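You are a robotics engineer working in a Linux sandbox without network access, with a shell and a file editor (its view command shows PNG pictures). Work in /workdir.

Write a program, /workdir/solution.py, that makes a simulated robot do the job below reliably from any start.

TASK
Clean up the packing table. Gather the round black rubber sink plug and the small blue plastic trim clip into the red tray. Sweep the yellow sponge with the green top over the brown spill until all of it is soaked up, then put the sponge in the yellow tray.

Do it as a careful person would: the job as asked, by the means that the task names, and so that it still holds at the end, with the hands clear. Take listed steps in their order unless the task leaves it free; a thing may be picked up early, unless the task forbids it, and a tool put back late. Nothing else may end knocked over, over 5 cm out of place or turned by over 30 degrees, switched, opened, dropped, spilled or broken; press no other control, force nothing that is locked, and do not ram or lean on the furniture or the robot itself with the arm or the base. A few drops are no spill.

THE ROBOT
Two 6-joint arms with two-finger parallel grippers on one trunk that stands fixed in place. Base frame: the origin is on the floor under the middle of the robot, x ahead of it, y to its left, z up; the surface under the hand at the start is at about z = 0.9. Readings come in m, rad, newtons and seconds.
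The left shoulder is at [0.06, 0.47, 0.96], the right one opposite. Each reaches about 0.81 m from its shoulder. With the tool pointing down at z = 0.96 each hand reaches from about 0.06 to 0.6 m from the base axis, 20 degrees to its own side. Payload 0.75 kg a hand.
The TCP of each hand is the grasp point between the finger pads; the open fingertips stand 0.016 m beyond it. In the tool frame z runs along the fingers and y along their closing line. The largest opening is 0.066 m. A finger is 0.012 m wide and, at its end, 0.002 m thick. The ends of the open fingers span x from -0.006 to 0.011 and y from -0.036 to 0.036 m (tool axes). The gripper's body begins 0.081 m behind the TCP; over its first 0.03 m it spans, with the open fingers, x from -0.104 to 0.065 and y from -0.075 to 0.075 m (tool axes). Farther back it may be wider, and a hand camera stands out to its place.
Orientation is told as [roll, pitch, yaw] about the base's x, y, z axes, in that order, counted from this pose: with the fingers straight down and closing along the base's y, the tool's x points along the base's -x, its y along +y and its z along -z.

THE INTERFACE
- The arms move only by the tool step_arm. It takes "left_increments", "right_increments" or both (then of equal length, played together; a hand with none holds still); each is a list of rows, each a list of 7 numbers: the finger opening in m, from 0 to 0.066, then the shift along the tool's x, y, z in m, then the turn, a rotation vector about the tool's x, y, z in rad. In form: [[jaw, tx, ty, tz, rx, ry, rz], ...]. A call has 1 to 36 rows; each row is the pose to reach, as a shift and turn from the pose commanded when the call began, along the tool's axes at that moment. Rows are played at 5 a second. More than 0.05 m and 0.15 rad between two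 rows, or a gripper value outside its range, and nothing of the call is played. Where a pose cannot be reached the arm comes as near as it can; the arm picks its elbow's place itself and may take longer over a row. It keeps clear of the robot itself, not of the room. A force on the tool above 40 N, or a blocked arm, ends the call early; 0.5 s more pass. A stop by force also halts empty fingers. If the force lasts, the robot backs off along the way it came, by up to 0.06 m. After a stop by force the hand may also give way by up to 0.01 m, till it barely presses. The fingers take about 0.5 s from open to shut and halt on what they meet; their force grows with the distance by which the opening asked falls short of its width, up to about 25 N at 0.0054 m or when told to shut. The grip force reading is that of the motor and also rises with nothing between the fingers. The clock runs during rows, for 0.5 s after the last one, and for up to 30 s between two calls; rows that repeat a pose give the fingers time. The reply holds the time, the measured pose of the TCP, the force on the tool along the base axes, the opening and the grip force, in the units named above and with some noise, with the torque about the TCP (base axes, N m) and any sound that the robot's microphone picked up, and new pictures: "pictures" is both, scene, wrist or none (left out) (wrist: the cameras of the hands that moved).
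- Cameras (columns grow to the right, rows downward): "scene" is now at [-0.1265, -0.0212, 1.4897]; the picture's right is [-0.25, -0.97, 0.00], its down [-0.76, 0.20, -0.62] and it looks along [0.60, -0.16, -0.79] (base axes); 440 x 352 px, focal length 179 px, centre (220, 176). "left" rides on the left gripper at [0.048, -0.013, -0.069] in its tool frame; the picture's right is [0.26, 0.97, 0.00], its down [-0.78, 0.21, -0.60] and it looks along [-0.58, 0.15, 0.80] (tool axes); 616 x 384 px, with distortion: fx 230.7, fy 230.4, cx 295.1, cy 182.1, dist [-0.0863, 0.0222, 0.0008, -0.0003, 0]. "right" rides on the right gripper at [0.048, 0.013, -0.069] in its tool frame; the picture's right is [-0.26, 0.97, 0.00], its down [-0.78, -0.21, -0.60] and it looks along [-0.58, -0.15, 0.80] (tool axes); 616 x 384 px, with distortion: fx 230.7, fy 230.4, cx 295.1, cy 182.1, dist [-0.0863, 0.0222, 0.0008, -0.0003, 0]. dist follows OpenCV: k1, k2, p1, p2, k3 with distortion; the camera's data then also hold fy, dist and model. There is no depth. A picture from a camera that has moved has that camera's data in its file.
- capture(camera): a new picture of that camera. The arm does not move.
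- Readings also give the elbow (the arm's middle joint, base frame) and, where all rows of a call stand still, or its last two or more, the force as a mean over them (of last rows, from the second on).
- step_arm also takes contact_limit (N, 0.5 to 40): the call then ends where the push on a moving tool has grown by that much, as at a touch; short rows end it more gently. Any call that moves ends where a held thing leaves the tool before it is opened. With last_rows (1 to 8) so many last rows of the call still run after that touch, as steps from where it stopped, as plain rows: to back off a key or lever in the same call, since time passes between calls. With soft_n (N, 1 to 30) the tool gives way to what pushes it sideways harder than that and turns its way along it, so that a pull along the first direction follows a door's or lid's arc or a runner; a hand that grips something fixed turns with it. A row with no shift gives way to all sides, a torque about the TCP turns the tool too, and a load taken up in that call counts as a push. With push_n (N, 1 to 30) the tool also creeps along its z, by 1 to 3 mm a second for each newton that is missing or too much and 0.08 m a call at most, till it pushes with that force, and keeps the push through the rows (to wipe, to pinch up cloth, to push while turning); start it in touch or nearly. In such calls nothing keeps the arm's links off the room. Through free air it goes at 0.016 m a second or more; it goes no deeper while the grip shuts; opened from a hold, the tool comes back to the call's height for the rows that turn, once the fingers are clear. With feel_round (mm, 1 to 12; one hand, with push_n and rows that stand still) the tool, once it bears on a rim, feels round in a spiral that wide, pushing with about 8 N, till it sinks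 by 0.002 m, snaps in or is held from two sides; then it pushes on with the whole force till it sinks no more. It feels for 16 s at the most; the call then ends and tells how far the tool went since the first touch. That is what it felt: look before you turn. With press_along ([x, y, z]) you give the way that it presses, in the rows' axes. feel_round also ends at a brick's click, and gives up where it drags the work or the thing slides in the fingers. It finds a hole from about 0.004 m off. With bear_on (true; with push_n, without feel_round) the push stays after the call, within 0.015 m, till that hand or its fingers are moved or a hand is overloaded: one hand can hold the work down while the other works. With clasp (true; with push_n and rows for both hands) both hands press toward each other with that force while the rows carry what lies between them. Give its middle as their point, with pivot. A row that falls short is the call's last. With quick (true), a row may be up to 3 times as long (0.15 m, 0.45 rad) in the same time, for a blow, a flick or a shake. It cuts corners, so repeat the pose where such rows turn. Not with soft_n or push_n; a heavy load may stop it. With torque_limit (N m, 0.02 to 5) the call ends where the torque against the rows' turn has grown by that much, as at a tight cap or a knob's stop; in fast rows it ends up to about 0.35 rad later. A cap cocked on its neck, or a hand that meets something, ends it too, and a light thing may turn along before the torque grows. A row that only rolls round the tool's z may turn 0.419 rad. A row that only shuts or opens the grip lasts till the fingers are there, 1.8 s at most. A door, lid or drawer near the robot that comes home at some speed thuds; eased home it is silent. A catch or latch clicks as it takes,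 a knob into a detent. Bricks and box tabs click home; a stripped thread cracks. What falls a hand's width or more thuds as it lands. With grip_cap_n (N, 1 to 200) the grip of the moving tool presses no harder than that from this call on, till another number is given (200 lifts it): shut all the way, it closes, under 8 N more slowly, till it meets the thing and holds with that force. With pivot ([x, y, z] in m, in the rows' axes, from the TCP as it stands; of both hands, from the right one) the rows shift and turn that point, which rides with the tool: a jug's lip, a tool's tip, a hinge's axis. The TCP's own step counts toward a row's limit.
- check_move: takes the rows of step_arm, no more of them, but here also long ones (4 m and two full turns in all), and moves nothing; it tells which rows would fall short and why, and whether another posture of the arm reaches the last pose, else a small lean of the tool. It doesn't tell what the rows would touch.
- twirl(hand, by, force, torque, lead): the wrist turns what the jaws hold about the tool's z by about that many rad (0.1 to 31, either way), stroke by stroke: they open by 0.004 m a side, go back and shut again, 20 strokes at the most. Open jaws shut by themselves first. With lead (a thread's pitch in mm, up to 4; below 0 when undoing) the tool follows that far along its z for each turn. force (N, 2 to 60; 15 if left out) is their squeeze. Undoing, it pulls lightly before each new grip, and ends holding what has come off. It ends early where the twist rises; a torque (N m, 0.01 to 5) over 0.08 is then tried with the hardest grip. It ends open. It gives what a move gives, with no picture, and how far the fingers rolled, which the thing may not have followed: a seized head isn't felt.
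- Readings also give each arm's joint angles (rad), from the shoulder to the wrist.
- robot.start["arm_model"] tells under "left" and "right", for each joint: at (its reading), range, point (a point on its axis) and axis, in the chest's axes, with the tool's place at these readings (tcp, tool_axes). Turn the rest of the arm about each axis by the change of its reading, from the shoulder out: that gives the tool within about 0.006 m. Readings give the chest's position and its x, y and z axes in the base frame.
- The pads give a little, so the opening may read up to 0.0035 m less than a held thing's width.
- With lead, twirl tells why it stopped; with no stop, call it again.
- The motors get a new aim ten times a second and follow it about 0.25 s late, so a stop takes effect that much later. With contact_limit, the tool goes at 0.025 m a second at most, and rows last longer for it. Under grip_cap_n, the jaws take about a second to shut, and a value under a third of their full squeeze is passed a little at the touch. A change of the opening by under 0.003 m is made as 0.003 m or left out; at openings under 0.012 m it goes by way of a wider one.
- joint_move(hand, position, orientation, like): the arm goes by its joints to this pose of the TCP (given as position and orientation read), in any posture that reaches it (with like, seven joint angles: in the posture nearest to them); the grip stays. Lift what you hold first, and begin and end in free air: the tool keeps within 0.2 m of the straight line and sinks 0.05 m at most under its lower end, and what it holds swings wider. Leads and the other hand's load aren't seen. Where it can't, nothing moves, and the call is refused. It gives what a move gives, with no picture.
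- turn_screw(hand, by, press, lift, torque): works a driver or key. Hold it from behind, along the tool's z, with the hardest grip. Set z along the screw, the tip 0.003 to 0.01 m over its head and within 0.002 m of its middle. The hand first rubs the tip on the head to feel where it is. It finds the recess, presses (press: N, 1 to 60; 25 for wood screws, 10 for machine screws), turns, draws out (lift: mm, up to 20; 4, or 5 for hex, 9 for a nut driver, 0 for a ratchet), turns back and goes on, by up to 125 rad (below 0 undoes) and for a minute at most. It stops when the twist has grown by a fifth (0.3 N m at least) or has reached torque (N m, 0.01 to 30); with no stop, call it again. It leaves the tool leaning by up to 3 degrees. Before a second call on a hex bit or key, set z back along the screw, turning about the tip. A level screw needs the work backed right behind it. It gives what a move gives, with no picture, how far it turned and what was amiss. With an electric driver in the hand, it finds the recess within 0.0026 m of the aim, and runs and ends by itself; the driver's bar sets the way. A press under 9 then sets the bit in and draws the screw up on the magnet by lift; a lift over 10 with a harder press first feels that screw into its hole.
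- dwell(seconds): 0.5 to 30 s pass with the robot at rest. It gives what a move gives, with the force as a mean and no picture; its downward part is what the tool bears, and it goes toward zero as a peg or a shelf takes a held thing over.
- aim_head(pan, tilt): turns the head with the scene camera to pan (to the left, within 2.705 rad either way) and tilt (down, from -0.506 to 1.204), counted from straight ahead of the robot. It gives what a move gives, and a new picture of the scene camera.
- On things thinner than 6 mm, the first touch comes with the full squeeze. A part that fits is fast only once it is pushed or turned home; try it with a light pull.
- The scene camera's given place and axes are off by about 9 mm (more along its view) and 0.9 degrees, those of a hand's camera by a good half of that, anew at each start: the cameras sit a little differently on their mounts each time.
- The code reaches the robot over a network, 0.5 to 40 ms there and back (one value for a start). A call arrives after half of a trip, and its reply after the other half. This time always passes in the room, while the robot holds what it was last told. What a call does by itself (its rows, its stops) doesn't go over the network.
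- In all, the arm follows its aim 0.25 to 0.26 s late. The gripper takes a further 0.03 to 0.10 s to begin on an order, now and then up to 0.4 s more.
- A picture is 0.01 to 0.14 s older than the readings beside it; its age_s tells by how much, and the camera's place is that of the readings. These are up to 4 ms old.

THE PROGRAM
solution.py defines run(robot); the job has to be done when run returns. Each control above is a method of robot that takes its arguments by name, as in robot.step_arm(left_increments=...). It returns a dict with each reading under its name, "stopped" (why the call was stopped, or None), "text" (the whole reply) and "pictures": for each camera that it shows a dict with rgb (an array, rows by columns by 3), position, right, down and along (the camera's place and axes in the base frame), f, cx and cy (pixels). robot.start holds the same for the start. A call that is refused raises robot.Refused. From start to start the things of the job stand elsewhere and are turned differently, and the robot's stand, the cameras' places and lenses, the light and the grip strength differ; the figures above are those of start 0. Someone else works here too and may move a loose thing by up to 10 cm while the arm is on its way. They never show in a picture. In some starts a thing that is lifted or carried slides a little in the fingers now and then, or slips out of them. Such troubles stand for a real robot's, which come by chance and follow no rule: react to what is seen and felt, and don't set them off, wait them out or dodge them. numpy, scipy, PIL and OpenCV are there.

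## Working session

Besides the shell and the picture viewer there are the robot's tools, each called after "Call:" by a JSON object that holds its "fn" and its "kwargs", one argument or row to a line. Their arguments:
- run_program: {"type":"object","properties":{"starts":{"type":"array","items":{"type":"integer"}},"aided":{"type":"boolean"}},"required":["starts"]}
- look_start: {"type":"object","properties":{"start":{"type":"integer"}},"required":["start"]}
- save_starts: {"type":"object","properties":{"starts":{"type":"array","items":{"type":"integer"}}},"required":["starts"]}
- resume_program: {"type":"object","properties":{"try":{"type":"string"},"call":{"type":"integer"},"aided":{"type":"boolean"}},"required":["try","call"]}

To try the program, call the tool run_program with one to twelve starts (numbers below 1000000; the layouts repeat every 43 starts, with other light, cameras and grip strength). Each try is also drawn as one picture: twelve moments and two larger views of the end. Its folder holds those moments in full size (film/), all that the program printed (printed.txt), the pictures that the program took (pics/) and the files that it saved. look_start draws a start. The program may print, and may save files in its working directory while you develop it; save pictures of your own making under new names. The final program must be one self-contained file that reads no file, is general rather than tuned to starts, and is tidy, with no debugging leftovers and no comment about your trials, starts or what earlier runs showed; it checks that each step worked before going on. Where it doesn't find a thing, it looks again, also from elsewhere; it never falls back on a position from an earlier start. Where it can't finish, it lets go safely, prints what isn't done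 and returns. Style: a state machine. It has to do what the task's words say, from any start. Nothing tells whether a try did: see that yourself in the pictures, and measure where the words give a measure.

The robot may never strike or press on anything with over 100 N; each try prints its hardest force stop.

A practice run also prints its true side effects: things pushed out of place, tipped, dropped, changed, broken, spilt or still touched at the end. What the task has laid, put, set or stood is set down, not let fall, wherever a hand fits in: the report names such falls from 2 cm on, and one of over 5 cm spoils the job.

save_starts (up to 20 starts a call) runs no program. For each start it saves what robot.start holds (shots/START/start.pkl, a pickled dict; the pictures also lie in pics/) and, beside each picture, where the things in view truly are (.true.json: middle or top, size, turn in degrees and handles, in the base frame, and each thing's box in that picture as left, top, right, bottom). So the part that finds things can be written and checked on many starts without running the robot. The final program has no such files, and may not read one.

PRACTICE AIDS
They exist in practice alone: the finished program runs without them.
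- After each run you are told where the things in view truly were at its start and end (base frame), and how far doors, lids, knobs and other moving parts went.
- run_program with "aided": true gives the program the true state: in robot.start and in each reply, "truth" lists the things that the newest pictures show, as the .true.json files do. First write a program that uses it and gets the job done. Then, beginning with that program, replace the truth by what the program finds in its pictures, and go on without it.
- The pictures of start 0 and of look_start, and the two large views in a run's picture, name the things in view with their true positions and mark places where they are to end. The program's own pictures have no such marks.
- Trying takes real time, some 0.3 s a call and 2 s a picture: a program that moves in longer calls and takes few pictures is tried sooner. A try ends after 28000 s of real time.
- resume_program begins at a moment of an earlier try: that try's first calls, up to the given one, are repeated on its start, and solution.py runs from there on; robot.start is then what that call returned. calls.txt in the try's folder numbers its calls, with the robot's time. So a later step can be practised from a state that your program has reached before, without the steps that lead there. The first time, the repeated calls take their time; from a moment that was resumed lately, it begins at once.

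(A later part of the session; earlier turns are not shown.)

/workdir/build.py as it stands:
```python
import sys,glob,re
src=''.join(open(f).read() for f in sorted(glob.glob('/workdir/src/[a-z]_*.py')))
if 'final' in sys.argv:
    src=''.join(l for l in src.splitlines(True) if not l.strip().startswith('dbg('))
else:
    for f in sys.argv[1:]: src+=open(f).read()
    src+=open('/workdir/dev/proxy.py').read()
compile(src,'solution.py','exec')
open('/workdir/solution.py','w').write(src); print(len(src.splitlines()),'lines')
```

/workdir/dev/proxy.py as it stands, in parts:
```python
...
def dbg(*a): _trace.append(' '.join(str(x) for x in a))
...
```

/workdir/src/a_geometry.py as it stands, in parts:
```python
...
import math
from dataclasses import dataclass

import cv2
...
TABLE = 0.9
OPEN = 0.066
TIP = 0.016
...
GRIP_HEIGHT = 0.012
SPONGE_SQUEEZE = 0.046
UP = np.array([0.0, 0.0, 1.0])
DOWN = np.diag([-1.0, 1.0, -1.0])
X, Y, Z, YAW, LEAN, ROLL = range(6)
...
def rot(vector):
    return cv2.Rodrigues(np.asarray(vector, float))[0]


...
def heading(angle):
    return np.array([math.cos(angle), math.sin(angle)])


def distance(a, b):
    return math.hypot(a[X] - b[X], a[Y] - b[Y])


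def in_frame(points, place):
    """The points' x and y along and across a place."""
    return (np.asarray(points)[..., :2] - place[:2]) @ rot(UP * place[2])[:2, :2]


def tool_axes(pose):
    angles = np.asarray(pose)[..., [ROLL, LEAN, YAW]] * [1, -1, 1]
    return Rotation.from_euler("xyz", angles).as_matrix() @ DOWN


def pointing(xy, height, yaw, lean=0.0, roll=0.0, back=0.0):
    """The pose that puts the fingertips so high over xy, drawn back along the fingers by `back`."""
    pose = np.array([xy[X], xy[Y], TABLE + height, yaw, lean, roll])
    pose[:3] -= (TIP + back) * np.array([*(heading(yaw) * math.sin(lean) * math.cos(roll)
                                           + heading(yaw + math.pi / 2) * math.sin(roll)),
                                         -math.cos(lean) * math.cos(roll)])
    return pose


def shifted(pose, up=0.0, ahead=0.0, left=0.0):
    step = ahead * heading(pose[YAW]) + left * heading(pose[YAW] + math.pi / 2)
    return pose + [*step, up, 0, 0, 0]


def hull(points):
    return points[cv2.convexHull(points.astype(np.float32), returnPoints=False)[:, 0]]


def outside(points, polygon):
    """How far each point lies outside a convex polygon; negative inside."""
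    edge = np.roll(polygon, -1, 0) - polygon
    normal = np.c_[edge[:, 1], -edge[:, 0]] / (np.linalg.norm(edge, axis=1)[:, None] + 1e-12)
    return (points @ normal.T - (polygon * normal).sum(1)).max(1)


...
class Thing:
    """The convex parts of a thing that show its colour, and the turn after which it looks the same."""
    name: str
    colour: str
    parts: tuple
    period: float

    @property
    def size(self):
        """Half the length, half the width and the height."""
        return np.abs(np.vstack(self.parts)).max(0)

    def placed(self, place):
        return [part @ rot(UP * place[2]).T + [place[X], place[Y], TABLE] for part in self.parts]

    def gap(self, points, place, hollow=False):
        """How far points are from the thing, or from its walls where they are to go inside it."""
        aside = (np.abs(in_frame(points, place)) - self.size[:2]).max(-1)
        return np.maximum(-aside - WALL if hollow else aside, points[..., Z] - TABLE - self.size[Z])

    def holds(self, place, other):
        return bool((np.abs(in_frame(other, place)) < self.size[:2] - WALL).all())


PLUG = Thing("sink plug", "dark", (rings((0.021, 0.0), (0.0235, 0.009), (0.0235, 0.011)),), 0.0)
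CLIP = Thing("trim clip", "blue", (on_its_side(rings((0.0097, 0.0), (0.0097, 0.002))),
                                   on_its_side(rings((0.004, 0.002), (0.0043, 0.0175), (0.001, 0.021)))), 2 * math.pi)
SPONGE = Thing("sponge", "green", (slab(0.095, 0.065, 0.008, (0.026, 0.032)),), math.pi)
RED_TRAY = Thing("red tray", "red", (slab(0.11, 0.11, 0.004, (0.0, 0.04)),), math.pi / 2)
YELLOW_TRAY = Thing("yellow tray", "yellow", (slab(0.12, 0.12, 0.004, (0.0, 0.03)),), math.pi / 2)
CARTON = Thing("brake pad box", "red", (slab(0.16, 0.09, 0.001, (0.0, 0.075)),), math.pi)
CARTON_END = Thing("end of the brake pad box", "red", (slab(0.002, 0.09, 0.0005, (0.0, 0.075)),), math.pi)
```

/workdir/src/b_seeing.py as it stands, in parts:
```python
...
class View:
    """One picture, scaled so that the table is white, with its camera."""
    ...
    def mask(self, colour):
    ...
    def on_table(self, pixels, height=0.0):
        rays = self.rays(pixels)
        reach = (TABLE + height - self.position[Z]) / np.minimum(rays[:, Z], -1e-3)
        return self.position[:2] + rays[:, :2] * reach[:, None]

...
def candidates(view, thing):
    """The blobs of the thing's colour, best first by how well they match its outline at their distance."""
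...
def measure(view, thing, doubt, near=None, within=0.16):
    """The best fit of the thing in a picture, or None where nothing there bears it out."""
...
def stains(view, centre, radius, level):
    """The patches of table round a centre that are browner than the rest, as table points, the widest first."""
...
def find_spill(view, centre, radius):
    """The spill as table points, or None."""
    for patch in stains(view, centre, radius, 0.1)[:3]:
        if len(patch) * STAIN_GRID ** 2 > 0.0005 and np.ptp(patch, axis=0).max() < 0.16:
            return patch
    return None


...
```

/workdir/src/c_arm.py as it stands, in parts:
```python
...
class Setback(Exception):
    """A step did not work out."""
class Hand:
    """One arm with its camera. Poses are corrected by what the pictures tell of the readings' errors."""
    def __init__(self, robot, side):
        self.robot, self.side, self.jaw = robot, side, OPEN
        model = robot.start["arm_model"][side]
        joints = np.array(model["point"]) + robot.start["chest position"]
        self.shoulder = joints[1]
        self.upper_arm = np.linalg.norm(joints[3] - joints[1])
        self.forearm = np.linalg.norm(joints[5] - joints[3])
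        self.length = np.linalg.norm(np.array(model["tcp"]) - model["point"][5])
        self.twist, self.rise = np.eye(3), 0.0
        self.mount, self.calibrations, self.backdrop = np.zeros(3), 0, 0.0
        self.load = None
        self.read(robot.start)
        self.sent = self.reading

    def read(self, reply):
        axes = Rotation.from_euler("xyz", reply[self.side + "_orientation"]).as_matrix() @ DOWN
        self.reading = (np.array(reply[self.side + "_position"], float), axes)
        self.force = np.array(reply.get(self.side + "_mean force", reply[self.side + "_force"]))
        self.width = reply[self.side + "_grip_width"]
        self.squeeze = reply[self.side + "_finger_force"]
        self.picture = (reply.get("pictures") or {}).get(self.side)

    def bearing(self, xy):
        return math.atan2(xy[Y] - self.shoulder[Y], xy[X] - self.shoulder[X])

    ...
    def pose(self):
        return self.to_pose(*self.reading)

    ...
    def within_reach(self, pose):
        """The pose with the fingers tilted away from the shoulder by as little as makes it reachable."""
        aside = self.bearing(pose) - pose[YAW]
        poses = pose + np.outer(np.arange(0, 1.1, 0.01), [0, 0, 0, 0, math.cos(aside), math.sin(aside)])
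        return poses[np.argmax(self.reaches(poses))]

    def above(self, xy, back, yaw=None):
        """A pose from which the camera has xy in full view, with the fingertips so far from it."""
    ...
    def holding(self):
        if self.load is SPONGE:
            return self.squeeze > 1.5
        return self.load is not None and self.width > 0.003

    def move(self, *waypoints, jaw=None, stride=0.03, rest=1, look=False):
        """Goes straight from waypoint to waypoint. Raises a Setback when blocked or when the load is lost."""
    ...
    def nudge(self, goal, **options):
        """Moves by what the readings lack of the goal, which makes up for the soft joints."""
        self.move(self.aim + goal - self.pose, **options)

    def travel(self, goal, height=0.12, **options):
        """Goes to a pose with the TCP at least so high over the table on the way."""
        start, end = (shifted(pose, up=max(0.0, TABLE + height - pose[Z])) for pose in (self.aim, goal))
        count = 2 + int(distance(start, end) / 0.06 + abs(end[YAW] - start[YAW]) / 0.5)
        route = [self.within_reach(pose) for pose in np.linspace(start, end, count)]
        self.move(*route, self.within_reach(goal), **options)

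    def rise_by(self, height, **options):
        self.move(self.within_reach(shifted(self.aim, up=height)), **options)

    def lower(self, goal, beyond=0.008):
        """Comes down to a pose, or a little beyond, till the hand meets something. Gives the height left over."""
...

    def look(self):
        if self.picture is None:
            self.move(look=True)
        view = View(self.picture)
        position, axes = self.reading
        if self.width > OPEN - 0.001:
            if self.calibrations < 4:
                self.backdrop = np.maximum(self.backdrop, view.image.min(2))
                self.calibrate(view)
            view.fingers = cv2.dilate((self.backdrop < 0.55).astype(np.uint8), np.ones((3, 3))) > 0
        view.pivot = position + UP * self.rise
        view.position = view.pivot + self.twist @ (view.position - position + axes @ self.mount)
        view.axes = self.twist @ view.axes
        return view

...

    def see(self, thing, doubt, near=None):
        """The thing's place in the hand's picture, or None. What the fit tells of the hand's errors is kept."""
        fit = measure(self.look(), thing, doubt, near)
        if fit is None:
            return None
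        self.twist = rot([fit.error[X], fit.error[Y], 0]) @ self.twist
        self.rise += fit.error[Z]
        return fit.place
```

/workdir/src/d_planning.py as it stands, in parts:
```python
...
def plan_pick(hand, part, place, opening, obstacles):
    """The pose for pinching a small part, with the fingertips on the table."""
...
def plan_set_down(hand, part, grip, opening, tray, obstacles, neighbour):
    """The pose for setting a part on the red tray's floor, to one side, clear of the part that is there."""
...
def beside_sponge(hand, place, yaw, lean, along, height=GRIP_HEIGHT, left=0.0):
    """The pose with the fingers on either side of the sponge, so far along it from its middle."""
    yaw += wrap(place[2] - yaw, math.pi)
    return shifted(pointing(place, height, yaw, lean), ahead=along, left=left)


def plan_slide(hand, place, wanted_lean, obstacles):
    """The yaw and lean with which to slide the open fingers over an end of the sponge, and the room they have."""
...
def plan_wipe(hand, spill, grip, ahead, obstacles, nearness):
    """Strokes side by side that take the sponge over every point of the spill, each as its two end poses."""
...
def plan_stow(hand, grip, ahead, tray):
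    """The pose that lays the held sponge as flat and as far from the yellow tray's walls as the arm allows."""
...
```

```bash
cd /workdir; python3 - <<'EOF'
import re
p='src/c_arm.py'; s=open(p).read()
s=s.replace("        self.load = None\n","        self.load, self.places = None, {}\n")
s=s.replace('''    def see(self, thing, doubt, near=None):
        """The thing's place in the hand's picture, or None. What the fit tells of the hand's errors is kept."""
        fit = measure(self.look(), thing, doubt, near)
        if fit is None:
            return None
        self.twist = rot([fit.error[X], fit.error[Y], 0]) @ self.twist
        self.rise += fit.error[Z]
        return fit.place
''','''    def see(self, thing, near, doubt=FINE):
        """The thing's place in the hand's picture, or None. What the fit tells of the hand's errors is kept."""
        fit = measure(self.look(), thing, doubt, near)
        if fit is None:
            return None
        self.twist = rot([fit.error[X], fit.error[Y], 0]) @ self.twist
        self.rise += fit.error[Z]
        self.places[thing] = fit.place
        dbg('    see', thing.name, fit.place, 'twist', np.degrees(cv2.Rodrigues(self.twist)[0].ravel()).round(1), 'rise %.4f' % self.rise)
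        return fit.place

    def confirm(self, thing, within=0.012):
        """Measures a thing anew. Raises a Setback unless it is still where it was."""
        before = self.places[thing]
        place = self.see(thing, before)
        if place is None or distance(place, before) > within:
            raise Setback(f"the {thing.name} is not where it was")
        return place

    @property
    def obstacles(self):
        return {thing: self.places[thing] for thing in (RED_TRAY, YELLOW_TRAY, CARTON) if thing in self.places}
''')
open(p,'w').write(s)
p='src/a_geometry.py'; s=open(p).read()
s=s.replace("from dataclasses import dataclass\n","from collections import Counter\nfrom dataclasses import dataclass\nfrom enum import Enum, auto\n")
s=s.replace("UP = np.array","COARSE = (0.04, 0.04, 0.005)\nFINE = (0.015, 0.015, 0.003)\nUP = np.array")
s=s.replace('''def hull(points):''','''def drawn_back(pose, back):
    return pose - np.r_[back * tool_axes(pose)[:, Z], 0, 0, 0]


def hull(points):''')
s=s.replace('''    pose = np.array([xy[X], xy[Y], TABLE + height, yaw, lean, roll])
''','''    pose = np.array([xy[X], xy[Y], TABLE + height, yaw, lean, roll])
''')
open(p,'w').write(s)
EOF
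cat > src/e_job.py <<'EOF'


# ---------------------------------------------------------------- the job

class State(Enum):
    SURVEY = auto()
    FIND_PART = auto()
    PICK_PART = auto()
    SET_DOWN_PART = auto()
    MAP_SPILL = auto()
    FIND_SPONGE = auto()
    FREE_SPONGE = auto()
    PICK_SPONGE = auto()
    WIPE = auto()
    CHECK_SPILL = auto()
    STOW_SPONGE = auto()
    CHECK_SPONGE = auto()
    WITHDRAW = auto()
    DONE = auto()


PARKED = {"left": (0.22, 0.47, 1.12, -0.5, 0, 0), "right": (0.22, -0.47, 1.14, 0.5, 0, 0)}
LOOKOUTS = {"left": ((0.30, 0.12), (0.27, 0.29), (0.44, 0.30), (0.43, 0.10), (0.22, 0.10), (0.32, -0.03)),
            "right": ((0.30, -0.25), (0.43, -0.22), (0.30, -0.08), (0.22, -0.22), (0.42, -0.06))}
WATCH = np.array([0.33, 0.27, 1.10, -1.0, 0, 0])
SPONGE_CARRY = 0.075
ATTEMPTS = 8


class Job:
    """The state machine. Each state is a method that checks its own outcome and gives the next state."""

    def __init__(self, robot):
        self.robot = robot
        self.left, self.right = Hand(robot, "left"), Hand(robot, "right")
        self.goals = [PLUG, CLIP, "spill", SPONGE]
        self.setbacks, self.undone = Counter(), []
        self.grip = self.spill = self.spill_outline = self.slide = None
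        self.spill_offset = self.tray_offset = None
        self.ahead, self.passes = 0.0, 0

    def run(self):
        state = State.SURVEY
        while state is not State.DONE:
            dbg('STATE', state.name)
            try:
                state = getattr(self, state.name.lower())()
            except (Setback, self.robot.Refused) as setback:
                print(f"{state.name}: {setback}")
                dbg('SETBACK', setback)
                state = self.recover(state)
        print("Not done: " + ", ".join(self.undone) if self.undone else "The job is done.")

    def next_goal(self):
        self.goals.pop(0)
        return self.resume()

    def resume(self):
        """The state from which the present goal is pursued, by what the hands hold."""
        if not self.goals:
            return State.WITHDRAW
        if self.goals[0] in (PLUG, CLIP):
            return State.SET_DOWN_PART if self.left.load else State.FIND_PART
        if self.goals[0] == "spill" and self.spill is None:
            return State.MAP_SPILL
        if not self.right.load:
            return State.FIND_SPONGE
        return State.WIPE if self.goals[0] == "spill" else State.STOW_SPONGE

    def recover(self, state):
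        if state is State.WITHDRAW:
            return State.DONE
        goal = self.goals[0]
        self.setbacks[goal] += 1
        giving_up = self.setbacks[goal] >= ATTEMPTS
        for hand in (self.left, self.right):
            try:
                self.make_safe(hand, let_go=giving_up and goal != "spill")
            except (Setback, self.robot.Refused):
                pass
        if not giving_up:
            return self.resume()
        self.undone.append("wiping up the spill" if goal == "spill" else f"putting away the {goal.name}")
        return self.next_goal()

    def make_safe(self, hand, let_go):
        if hand.holding() and not let_go:
            hand.rise_by(max(0.0, self.grip[Z] + 0.03 - hand.pose[Z]))
            return
        if hand.holding():
            hand.lower(np.r_[hand.pose[:Z], self.grip[Z], hand.pose[YAW:]])
            hand.release()
        hand.load = None
        hand.rise_by(max(0.0, TABLE + 0.1 - hand.pose[Z]))
        hand.move(jaw=OPEN)

    # ---- finding things

    def park(self, hand):
        goal = hand.within_reach(np.array(PARKED[hand.side]))
        if distance(hand.aim, goal) > 0.01 and not hand.load:
            hand.travel(goal, height=0.18, look=hand.calibrations < 4)
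            if hand.calibrations < 4:
                hand.look()

    def head_view(self):
        self.park(self.left)
        self.park(self.right)
        return View(self.robot.aim_head(pan=0.0, tilt=0.8)["pictures"]["scene"])

    def hints(self, hand, thing):
        """Where a thing may be: where it was last seen, and what the head and the lookouts show."""
        def likely(view):
            return [blob.place for blob in candidates(view, thing)[:2] if blob.match > 0.4]

        if thing in hand.places:
            yield hand.places[thing]
        if thing is not CLIP:
            yield from likely(self.head_view())
        for spot in LOOKOUTS[hand.side]:
            hand.travel(np.r_[spot, TABLE + 0.2, 0, 0, 0], look=True)
            yield from likely(hand.look())

    def locate(self, hand, thing):
        """Brings the hand's camera over a thing and measures its place."""
        small = thing in (PLUG, CLIP)
        for hint in self.hints(hand, thing):
            for _ in range(2):
                try:
                    hand.travel(hand.above(hint, 0.13 if small else 0.17), look=True)
                except Setback:
                    break
                place = hand.see(thing, hint, FINE if small else COARSE)
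                if place is None:
                    break
                if distance(place, hint) < 0.04:
                    return place
                hint = place
        raise Setback(f"the {thing.name} is nowhere to be seen")

    def survey(self):
        view = self.head_view()
        places = {}
        for thing in (RED_TRAY, YELLOW_TRAY, SPONGE, PLUG, CARTON_END):
            blobs = [b for b in candidates(view, thing) if b.match > 0.4
                     and all(distance(b.place, place) > 0.04 for place in places.values())]
            if blobs:
                places[thing] = blobs[0].place
        if CARTON_END in places:
            end = places.pop(CARTON_END)
            away = heading(end[2]) * np.sign(heading(end[2]) @ (end[:2] - view.position[:2]))
            places[CARTON] = end + [*(CARTON.size[X] * away), 0]
        dbg('    head', {thing.name: place for thing, place in places.items()})
        self.left.places.update(places)
        self.right.places.update(places)
        return self.resume()

    # ---- gathering the plug and the clip

    def in_red_tray(self, part):
        tray = self.locate(self.left, RED_TRAY)
        blobs = [b for b in candidates(self.left.look(), part) if b.match > 0.3 and RED_TRAY.holds(tray, b.place)]
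        dbg('    in tray', part.name, [(b.place, round(b.match, 2)) for b in blobs])
        if blobs:
            self.left.places[part] = blobs[0].place
        return bool(blobs)

    def find_part(self):
        if self.in_red_tray(self.goals[0]):
            return self.next_goal()
        self.locate(self.left, self.goals[0])
        return State.PICK_PART

    def pick_part(self):
        hand, part = self.left, self.goals[0]
        opening, least, most = (OPEN, 0.036, 0.054) if part is PLUG else (0.042, 0.004, 0.027)
        place = hand.places[part]
        goal = plan_pick(hand, part, place, opening, hand.obstacles)
        hand.travel(drawn_back(goal, 0.08), look=True)
        place = hand.confirm(part, within=0.025)
        goal = plan_pick(hand, part, place, opening, hand.obstacles)
        hand.move(drawn_back(goal, 0.08), drawn_back(goal, 0.04), look=True)
        goal[:2] += hand.confirm(part)[:2] - place[:2]
        hand.move(jaw=opening)
        if hand.lower(goal) > 0.012:
            raise Setback(f"the fingers met something above the {part.name}")
        hand.move(jaw=0.0, rest=3)
        if not least < hand.width < most:
            raise Setback(f"the fingers missed the {part.name}")
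        hand.load, self.grip = part, hand.pose
        return State.SET_DOWN_PART

    def set_down_part(self):
        hand, part = self.left, self.goals[0]
        height = self.grip[Z] - TABLE + 0.065
        tray, opening = hand.places[RED_TRAY], min(hand.width + 0.008, OPEN)
        lookout = shifted(hand.above(tray, 0.065), ahead=-0.035)
        hand.travel(np.r_[lookout[:Z], TABLE + height, lookout[YAW:]], height=height, look=True)
        tray = hand.confirm(RED_TRAY, within=0.03)
        neighbour = hand.places.get(PLUG) if part is CLIP else None
        goal = plan_set_down(hand, part, self.grip, opening, tray, hand.obstacles, neighbour)
        hand.travel(shifted(goal, up=0.055), height=height)
        hand.nudge(shifted(goal, up=0.045))
        if hand.lower(goal) > 0.018:
            raise Setback(f"the {part.name} met something above the tray's floor")
        hand.release(opening)
        hand.rise_by(0.07)
        hand.move(jaw=OPEN)
        hand.places.pop(part)
        if not self.in_red_tray(part):
            raise Setback(f"the {part.name} is not in the red tray")
        return self.next_goal()

    # ---- wiping up the spill

    def spill_from(self, hand, centre):
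        hand.travel(hand.above(centre, 0.15), look=True)
        spill = find_spill(hand.look(), centre, 0.12)
        if spill is None:
            raise Setback("the spill is nowhere to be seen")
        dbg('    spill', hand.side, spill.mean(0), np.ptp(spill, axis=0), len(spill))
        return spill

    def map_spill(self):
        """Both hands measure the spill and the yellow tray, so that the left can later look for the right."""
        left, right = self.left, self.right
        rough = find_spill(self.head_view(), np.array([0.45, -0.03]), 0.25)
        if rough is None:
            raise Setback("the spill is nowhere to be seen")
        self.spill_outline = self.spill_from(left, rough.mean(0))
        left.travel(WATCH, look=True)
        watched = left.see(YELLOW_TRAY, left.places.get(YELLOW_TRAY), COARSE)
        tray = self.locate(right, YELLOW_TRAY)
        self.tray_offset = None if watched is None else tray - watched
        spill = self.spill_from(right, rough.mean(0))
        right.see(RED_TRAY, right.places.get(RED_TRAY))
        self.spill, self.spill_offset = spill, spill.mean(0) - self.spill_outline.mean(0)
        return State.FIND_SPONGE

    def find_sponge(self):
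        hand = self.right
        place = self.locate(hand, SPONGE)
        tray = hand.places[YELLOW_TRAY]
        if YELLOW_TRAY.holds(tray, place) and self.goals[0] is SPONGE:
            return State.CHECK_SPONGE
        *self.slide, room = plan_slide(hand, place, max(hand.above(tray, 0.03)[LEAN], 0.2), hand.obstacles)
        return State.PICK_SPONGE if room > 0.003 else State.FREE_SPONGE

    def free_sponge(self):
        """Drags the sponge by its top away from what stands too near for the fingers."""
        hand = self.right
        place = hand.places[SPONGE]
        start, end = plan_drag(hand, place, hand.obstacles)
        hand.travel(drawn_back(start, 0.07), look=True)
        hand.confirm(SPONGE)
        hand.move(shifted(start, up=0.03), jaw=0.0)
        hand.nudge(shifted(start, up=0.012))
        hand.nudge(start, rest=2)
        hand.nudge(start, rest=2)
        hand.move(hand.aim + end - start, stride=0.008)
        hand.rise_by(0.06)
        hand.move(jaw=OPEN)
        hand.places[SPONGE] = place + np.r_[(end - start)[:2], 0]
        self.setbacks[self.goals[0]] += 1
        return State.FIND_SPONGE

    def pick_sponge(self):
        """The sponge is as wide as the fingers open, so they slide on over its rounded end."""
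        hand = self.right
        bias = (0.001, -0.001, 0.003)[self.setbacks[self.goals[0]] % 3]

        def beside(along, height=GRIP_HEIGHT):
            return beside_sponge(hand, hand.places[SPONGE], *self.slide, along, height, bias)

        hand.travel(beside(-0.05, 0.07), look=True)
        hand.confirm(SPONGE, within=0.02)
        hand.move(beside(-0.078, 0.05), beside(-0.078, 0.02))
        hand.nudge(beside(-0.073))
        hand.nudge(beside(-0.067), look=True)
        hand.confirm(SPONGE)
        hand.nudge(beside(-0.06), look=True)
        place = hand.confirm(SPONGE)
        for along in (-0.054, -0.048, -0.041):
            hand.nudge(beside(along))
        hand.nudge(beside(-0.033), look=True)
        pushed = sponge_end(hand.look(), hand.pose) - in_frame(place, hand.pose[[X, Y, YAW]])[X] + SPONGE.size[X]
        dbg('    pushed', pushed)
        if pushed > 0.008:
            hand.move(beside(-0.075))
            raise Setback("the fingers pushed the sponge away")
        hand.nudge(beside(-0.02 + pushed))
        hand.nudge(beside(-0.005 + pushed))
        hand.move(jaw=SPONGE_SQUEEZE, rest=3)
        hand.move(rest=2)
        if hand.squeeze < 2.0:
            raise Setback("the fingers missed the sponge")
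        hand.load, self.grip = SPONGE, hand.pose
        hand.rise_by(0.03, look=True)
        self.ahead = hand.sponge_ahead()
        return self.resume()

    def wipe(self):
        hand = self.right
        strokes = plan_wipe(hand, self.spill, self.grip, self.ahead, hand.obstacles, 0.004 * self.passes)
        hand.travel(shifted(strokes[0][0], up=0.025), height=SPONGE_CARRY)
        hand.nudge(shifted(strokes[0][0], up=0.008))
        for start, end in strokes:
            start, end = shifted(start, up=-0.008), shifted(end, up=-0.008)
            hand.move(start, end, start, stride=0.008)
        hand.rise_by(0.04)
        self.passes += 1
        return State.CHECK_SPILL

    def check_spill(self):
        left, right = self.left, self.right
        centre = self.spill_outline.mean(0)
        right.travel(np.r_[centre + [0.0, -0.18], self.grip[Z] + 0.03, 0.6, self.grip[LEAN:]], height=SPONGE_CARRY, look=True)
        self.ahead = right.sponge_ahead()
        left.travel(left.above(centre, 0.15), look=True)
        remains = remains_of(left.look(), self.spill_outline)
        dbg('    remains', len(remains), remains.mean(0) if len(remains) else '')
        left.travel(WATCH, look=not len(remains))
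        if not len(remains):
            return self.next_goal()
        self.spill = remains + self.spill_offset
        raise Setback("some of the spill is left")

    # ---- putting the sponge away

    def stow_sponge(self):
        left, hand = self.left, self.right
        watched = left.see(YELLOW_TRAY, None, FINE)
        tray = hand.places[YELLOW_TRAY]
        if watched is not None and self.tray_offset is not None and distance(watched + self.tray_offset, tray) > 0.012:
            tray = hand.places[YELLOW_TRAY] = watched + self.tray_offset
        goal = plan_stow(hand, self.grip, self.ahead, tray)
        hand.travel(shifted(goal, up=0.05), height=SPONGE_CARRY + 0.01, look=True)
        self.ahead = hand.sponge_ahead()
        goal = plan_stow(hand, self.grip, self.ahead, tray)
        hand.nudge(shifted(goal, up=0.04))
        hand.lower(goal, beyond=0.0)
        hand.release(OPEN)
        hand.rise_by(0.06)
        hand.places[SPONGE] = np.r_[tray[:2], goal[YAW]]
        return State.CHECK_SPONGE

    def check_sponge(self):
        hand = self.right
        place = self.locate(hand, SPONGE)
        if not YELLOW_TRAY.holds(hand.places[YELLOW_TRAY], place):
            raise Setback("the sponge is not in the yellow tray")
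        return self.next_goal()

    def withdraw(self):
        self.park(self.right)
        self.park(self.left)
        return State.DONE


def run(robot):
    Job(robot).run()
EOF
cat >> src/b_seeing.py <<'EOF'


def remains_of(view, spill):
    """What is still brown where the spill was, as table points."""
    border = hull(spill)
    patches = [p for p in stains(view, spill.mean(0), 0.09, 0.08) if outside(p, border).min() < 0.008]
    return np.vstack([np.empty((0, 2)), *patches])


def sponge_end(view, pose):
    """How far ahead of the TCP the near end of the sponge's top is, seen between the fingers."""
    top = pose[Z] - TIP - GRIP_HEIGHT - TABLE + SPONGE.size[Z]
    rows, columns = np.nonzero(view.mask("green"))
    points = in_frame(view.on_table(np.c_[columns, rows], top), pose[[X, Y, YAW]]) if len(rows) else np.empty((0, 2))
    along = points[(np.abs(points[:, Y]) < 0.015) & (np.abs(points[:, X]) < 0.1), X]
    if len(along) < 200:
        raise Setback("the sponge is not between the fingers")
    return float(np.percentile(along, 0.5))
EOF
cat >> src/d_planning.py <<'EOF'


def plan_drag(hand, place, obstacles):
    """The poses between which the shut fingers, pressed into the sponge's top, draw it into the open."""
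    rim = np.vstack(SPONGE.placed(place))
    steps = np.array([0.04 * heading(angle) for angle in np.linspace(0, 2 * math.pi, 16, endpoint=False)])
    room = [min(thing.gap(rim + [*step, 0], at).min() for thing, at in obstacles.items()) for step in steps]
    step = steps[int(np.argmax(room))]
    start = hand.within_reach(pointing(place[:2] + 0.25 * step, SPONGE.size[Z] - 0.01, hand.bearing(place)))
    return start, start + [*step, 0, 0, 0, 0]
EOF
python3 - <<'EOF'
p='/workdir/src/c_arm.py'; s=open(p).read()
s=s.replace('''    def look(self):
''','''    def release(self, opening=OPEN):
        self.load = None
        self.move(jaw=opening, rest=3)

    def look(self):
''')
s=s.replace('''    @property
    def obstacles(self):''','''    def sponge_ahead(self):
        """How far ahead of the fingertips the middle of the held sponge is."""
        ahead = sponge_end(self.look(), self.pose) + SPONGE.size[X] - TIP * math.sin(self.pose[LEAN])
        dbg('    ahead', ahead)
        return ahead

    @property
    def obstacles(self):''')
open(p,'w').write(s)
EOF
python3 build.py
```

```text
1138 lines
```

Call:
{"fn": "run_program", "kwargs": {
  "starts": [3],
  "aided": true
}}

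```text
start 3: the program ran to its end; ended at 634 s after 254 calls; force stops 0; side effects: none; picture: runs/011_start3/film.png
truly, at the start (base frame, m): trim clip middle [0.403, 0.346, 0.909], turned 179.0 degrees; parts tray middle [0.426, 0.131, 0.92], turned -27.0 degrees; sink plug middle [0.665, 0.199, 0.91], turned -20.0 degrees; sponge middle [0.319, -0.189, 0.916]; parts tray middle [0.617, -0.133, 0.915], turned -152.0 degrees; brake pad box middle [0.38, -0.4, 0.937], turned -86.0 degrees
truly, at the end (base frame, m): trim clip middle [0.416, 0.136, 0.923], turned 154.0 degrees; parts tray middle [0.427, 0.13, 0.92], turned -27.0 degrees; sink plug middle [0.434, 0.129, 0.914], turned -11.0 degrees; sponge middle [0.641, -0.135, 0.934]; parts tray middle [0.617, -0.133, 0.915], turned -152.0 degrees; fuel filter box middle [0.38, -0.58, 0.97], turned -98.0 degrees; brake pad box middle [0.38, -0.4, 0.937], turned -86.0 degrees; parts tray middle [0.37, -0.8, 0.93], turned -90.0 degrees
truly, parts that move: top packing table drawer slides from 0 (shut) to 336 (open) mm: 0 at the start, 0 to 0 on the way, 0 at the end; second packing table drawer slides from 0 (shut) to 336 (open) mm: 0 at the start, 0 to 0 on the way, 0 at the end; scanner clear key slides from 0 (shut) to 4 (open) mm: -0 at the start, -0 to -0 on the way, -0 at the end
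PICK_PART: the sink plug is not where it was
PICK_PART: the sink plug is not where it was
CHECK_SPONGE: the sponge is nowhere to be seen
FIND_SPONGE: the sponge is nowhere to be seen
FIND_SPONGE: the sponge is nowhere to be seen
FIND_SPONGE: the sponge is nowhere to be seen
FIND_SPONGE: the sponge is nowhere to be seen
FIND_SPONGE: the sponge is nowhere to be seen
FIND_SPONGE: the sponge is nowhere to be seen
FIND_SPONGE: the sponge is nowhere to be seen
Not done: putting away the sponge
```

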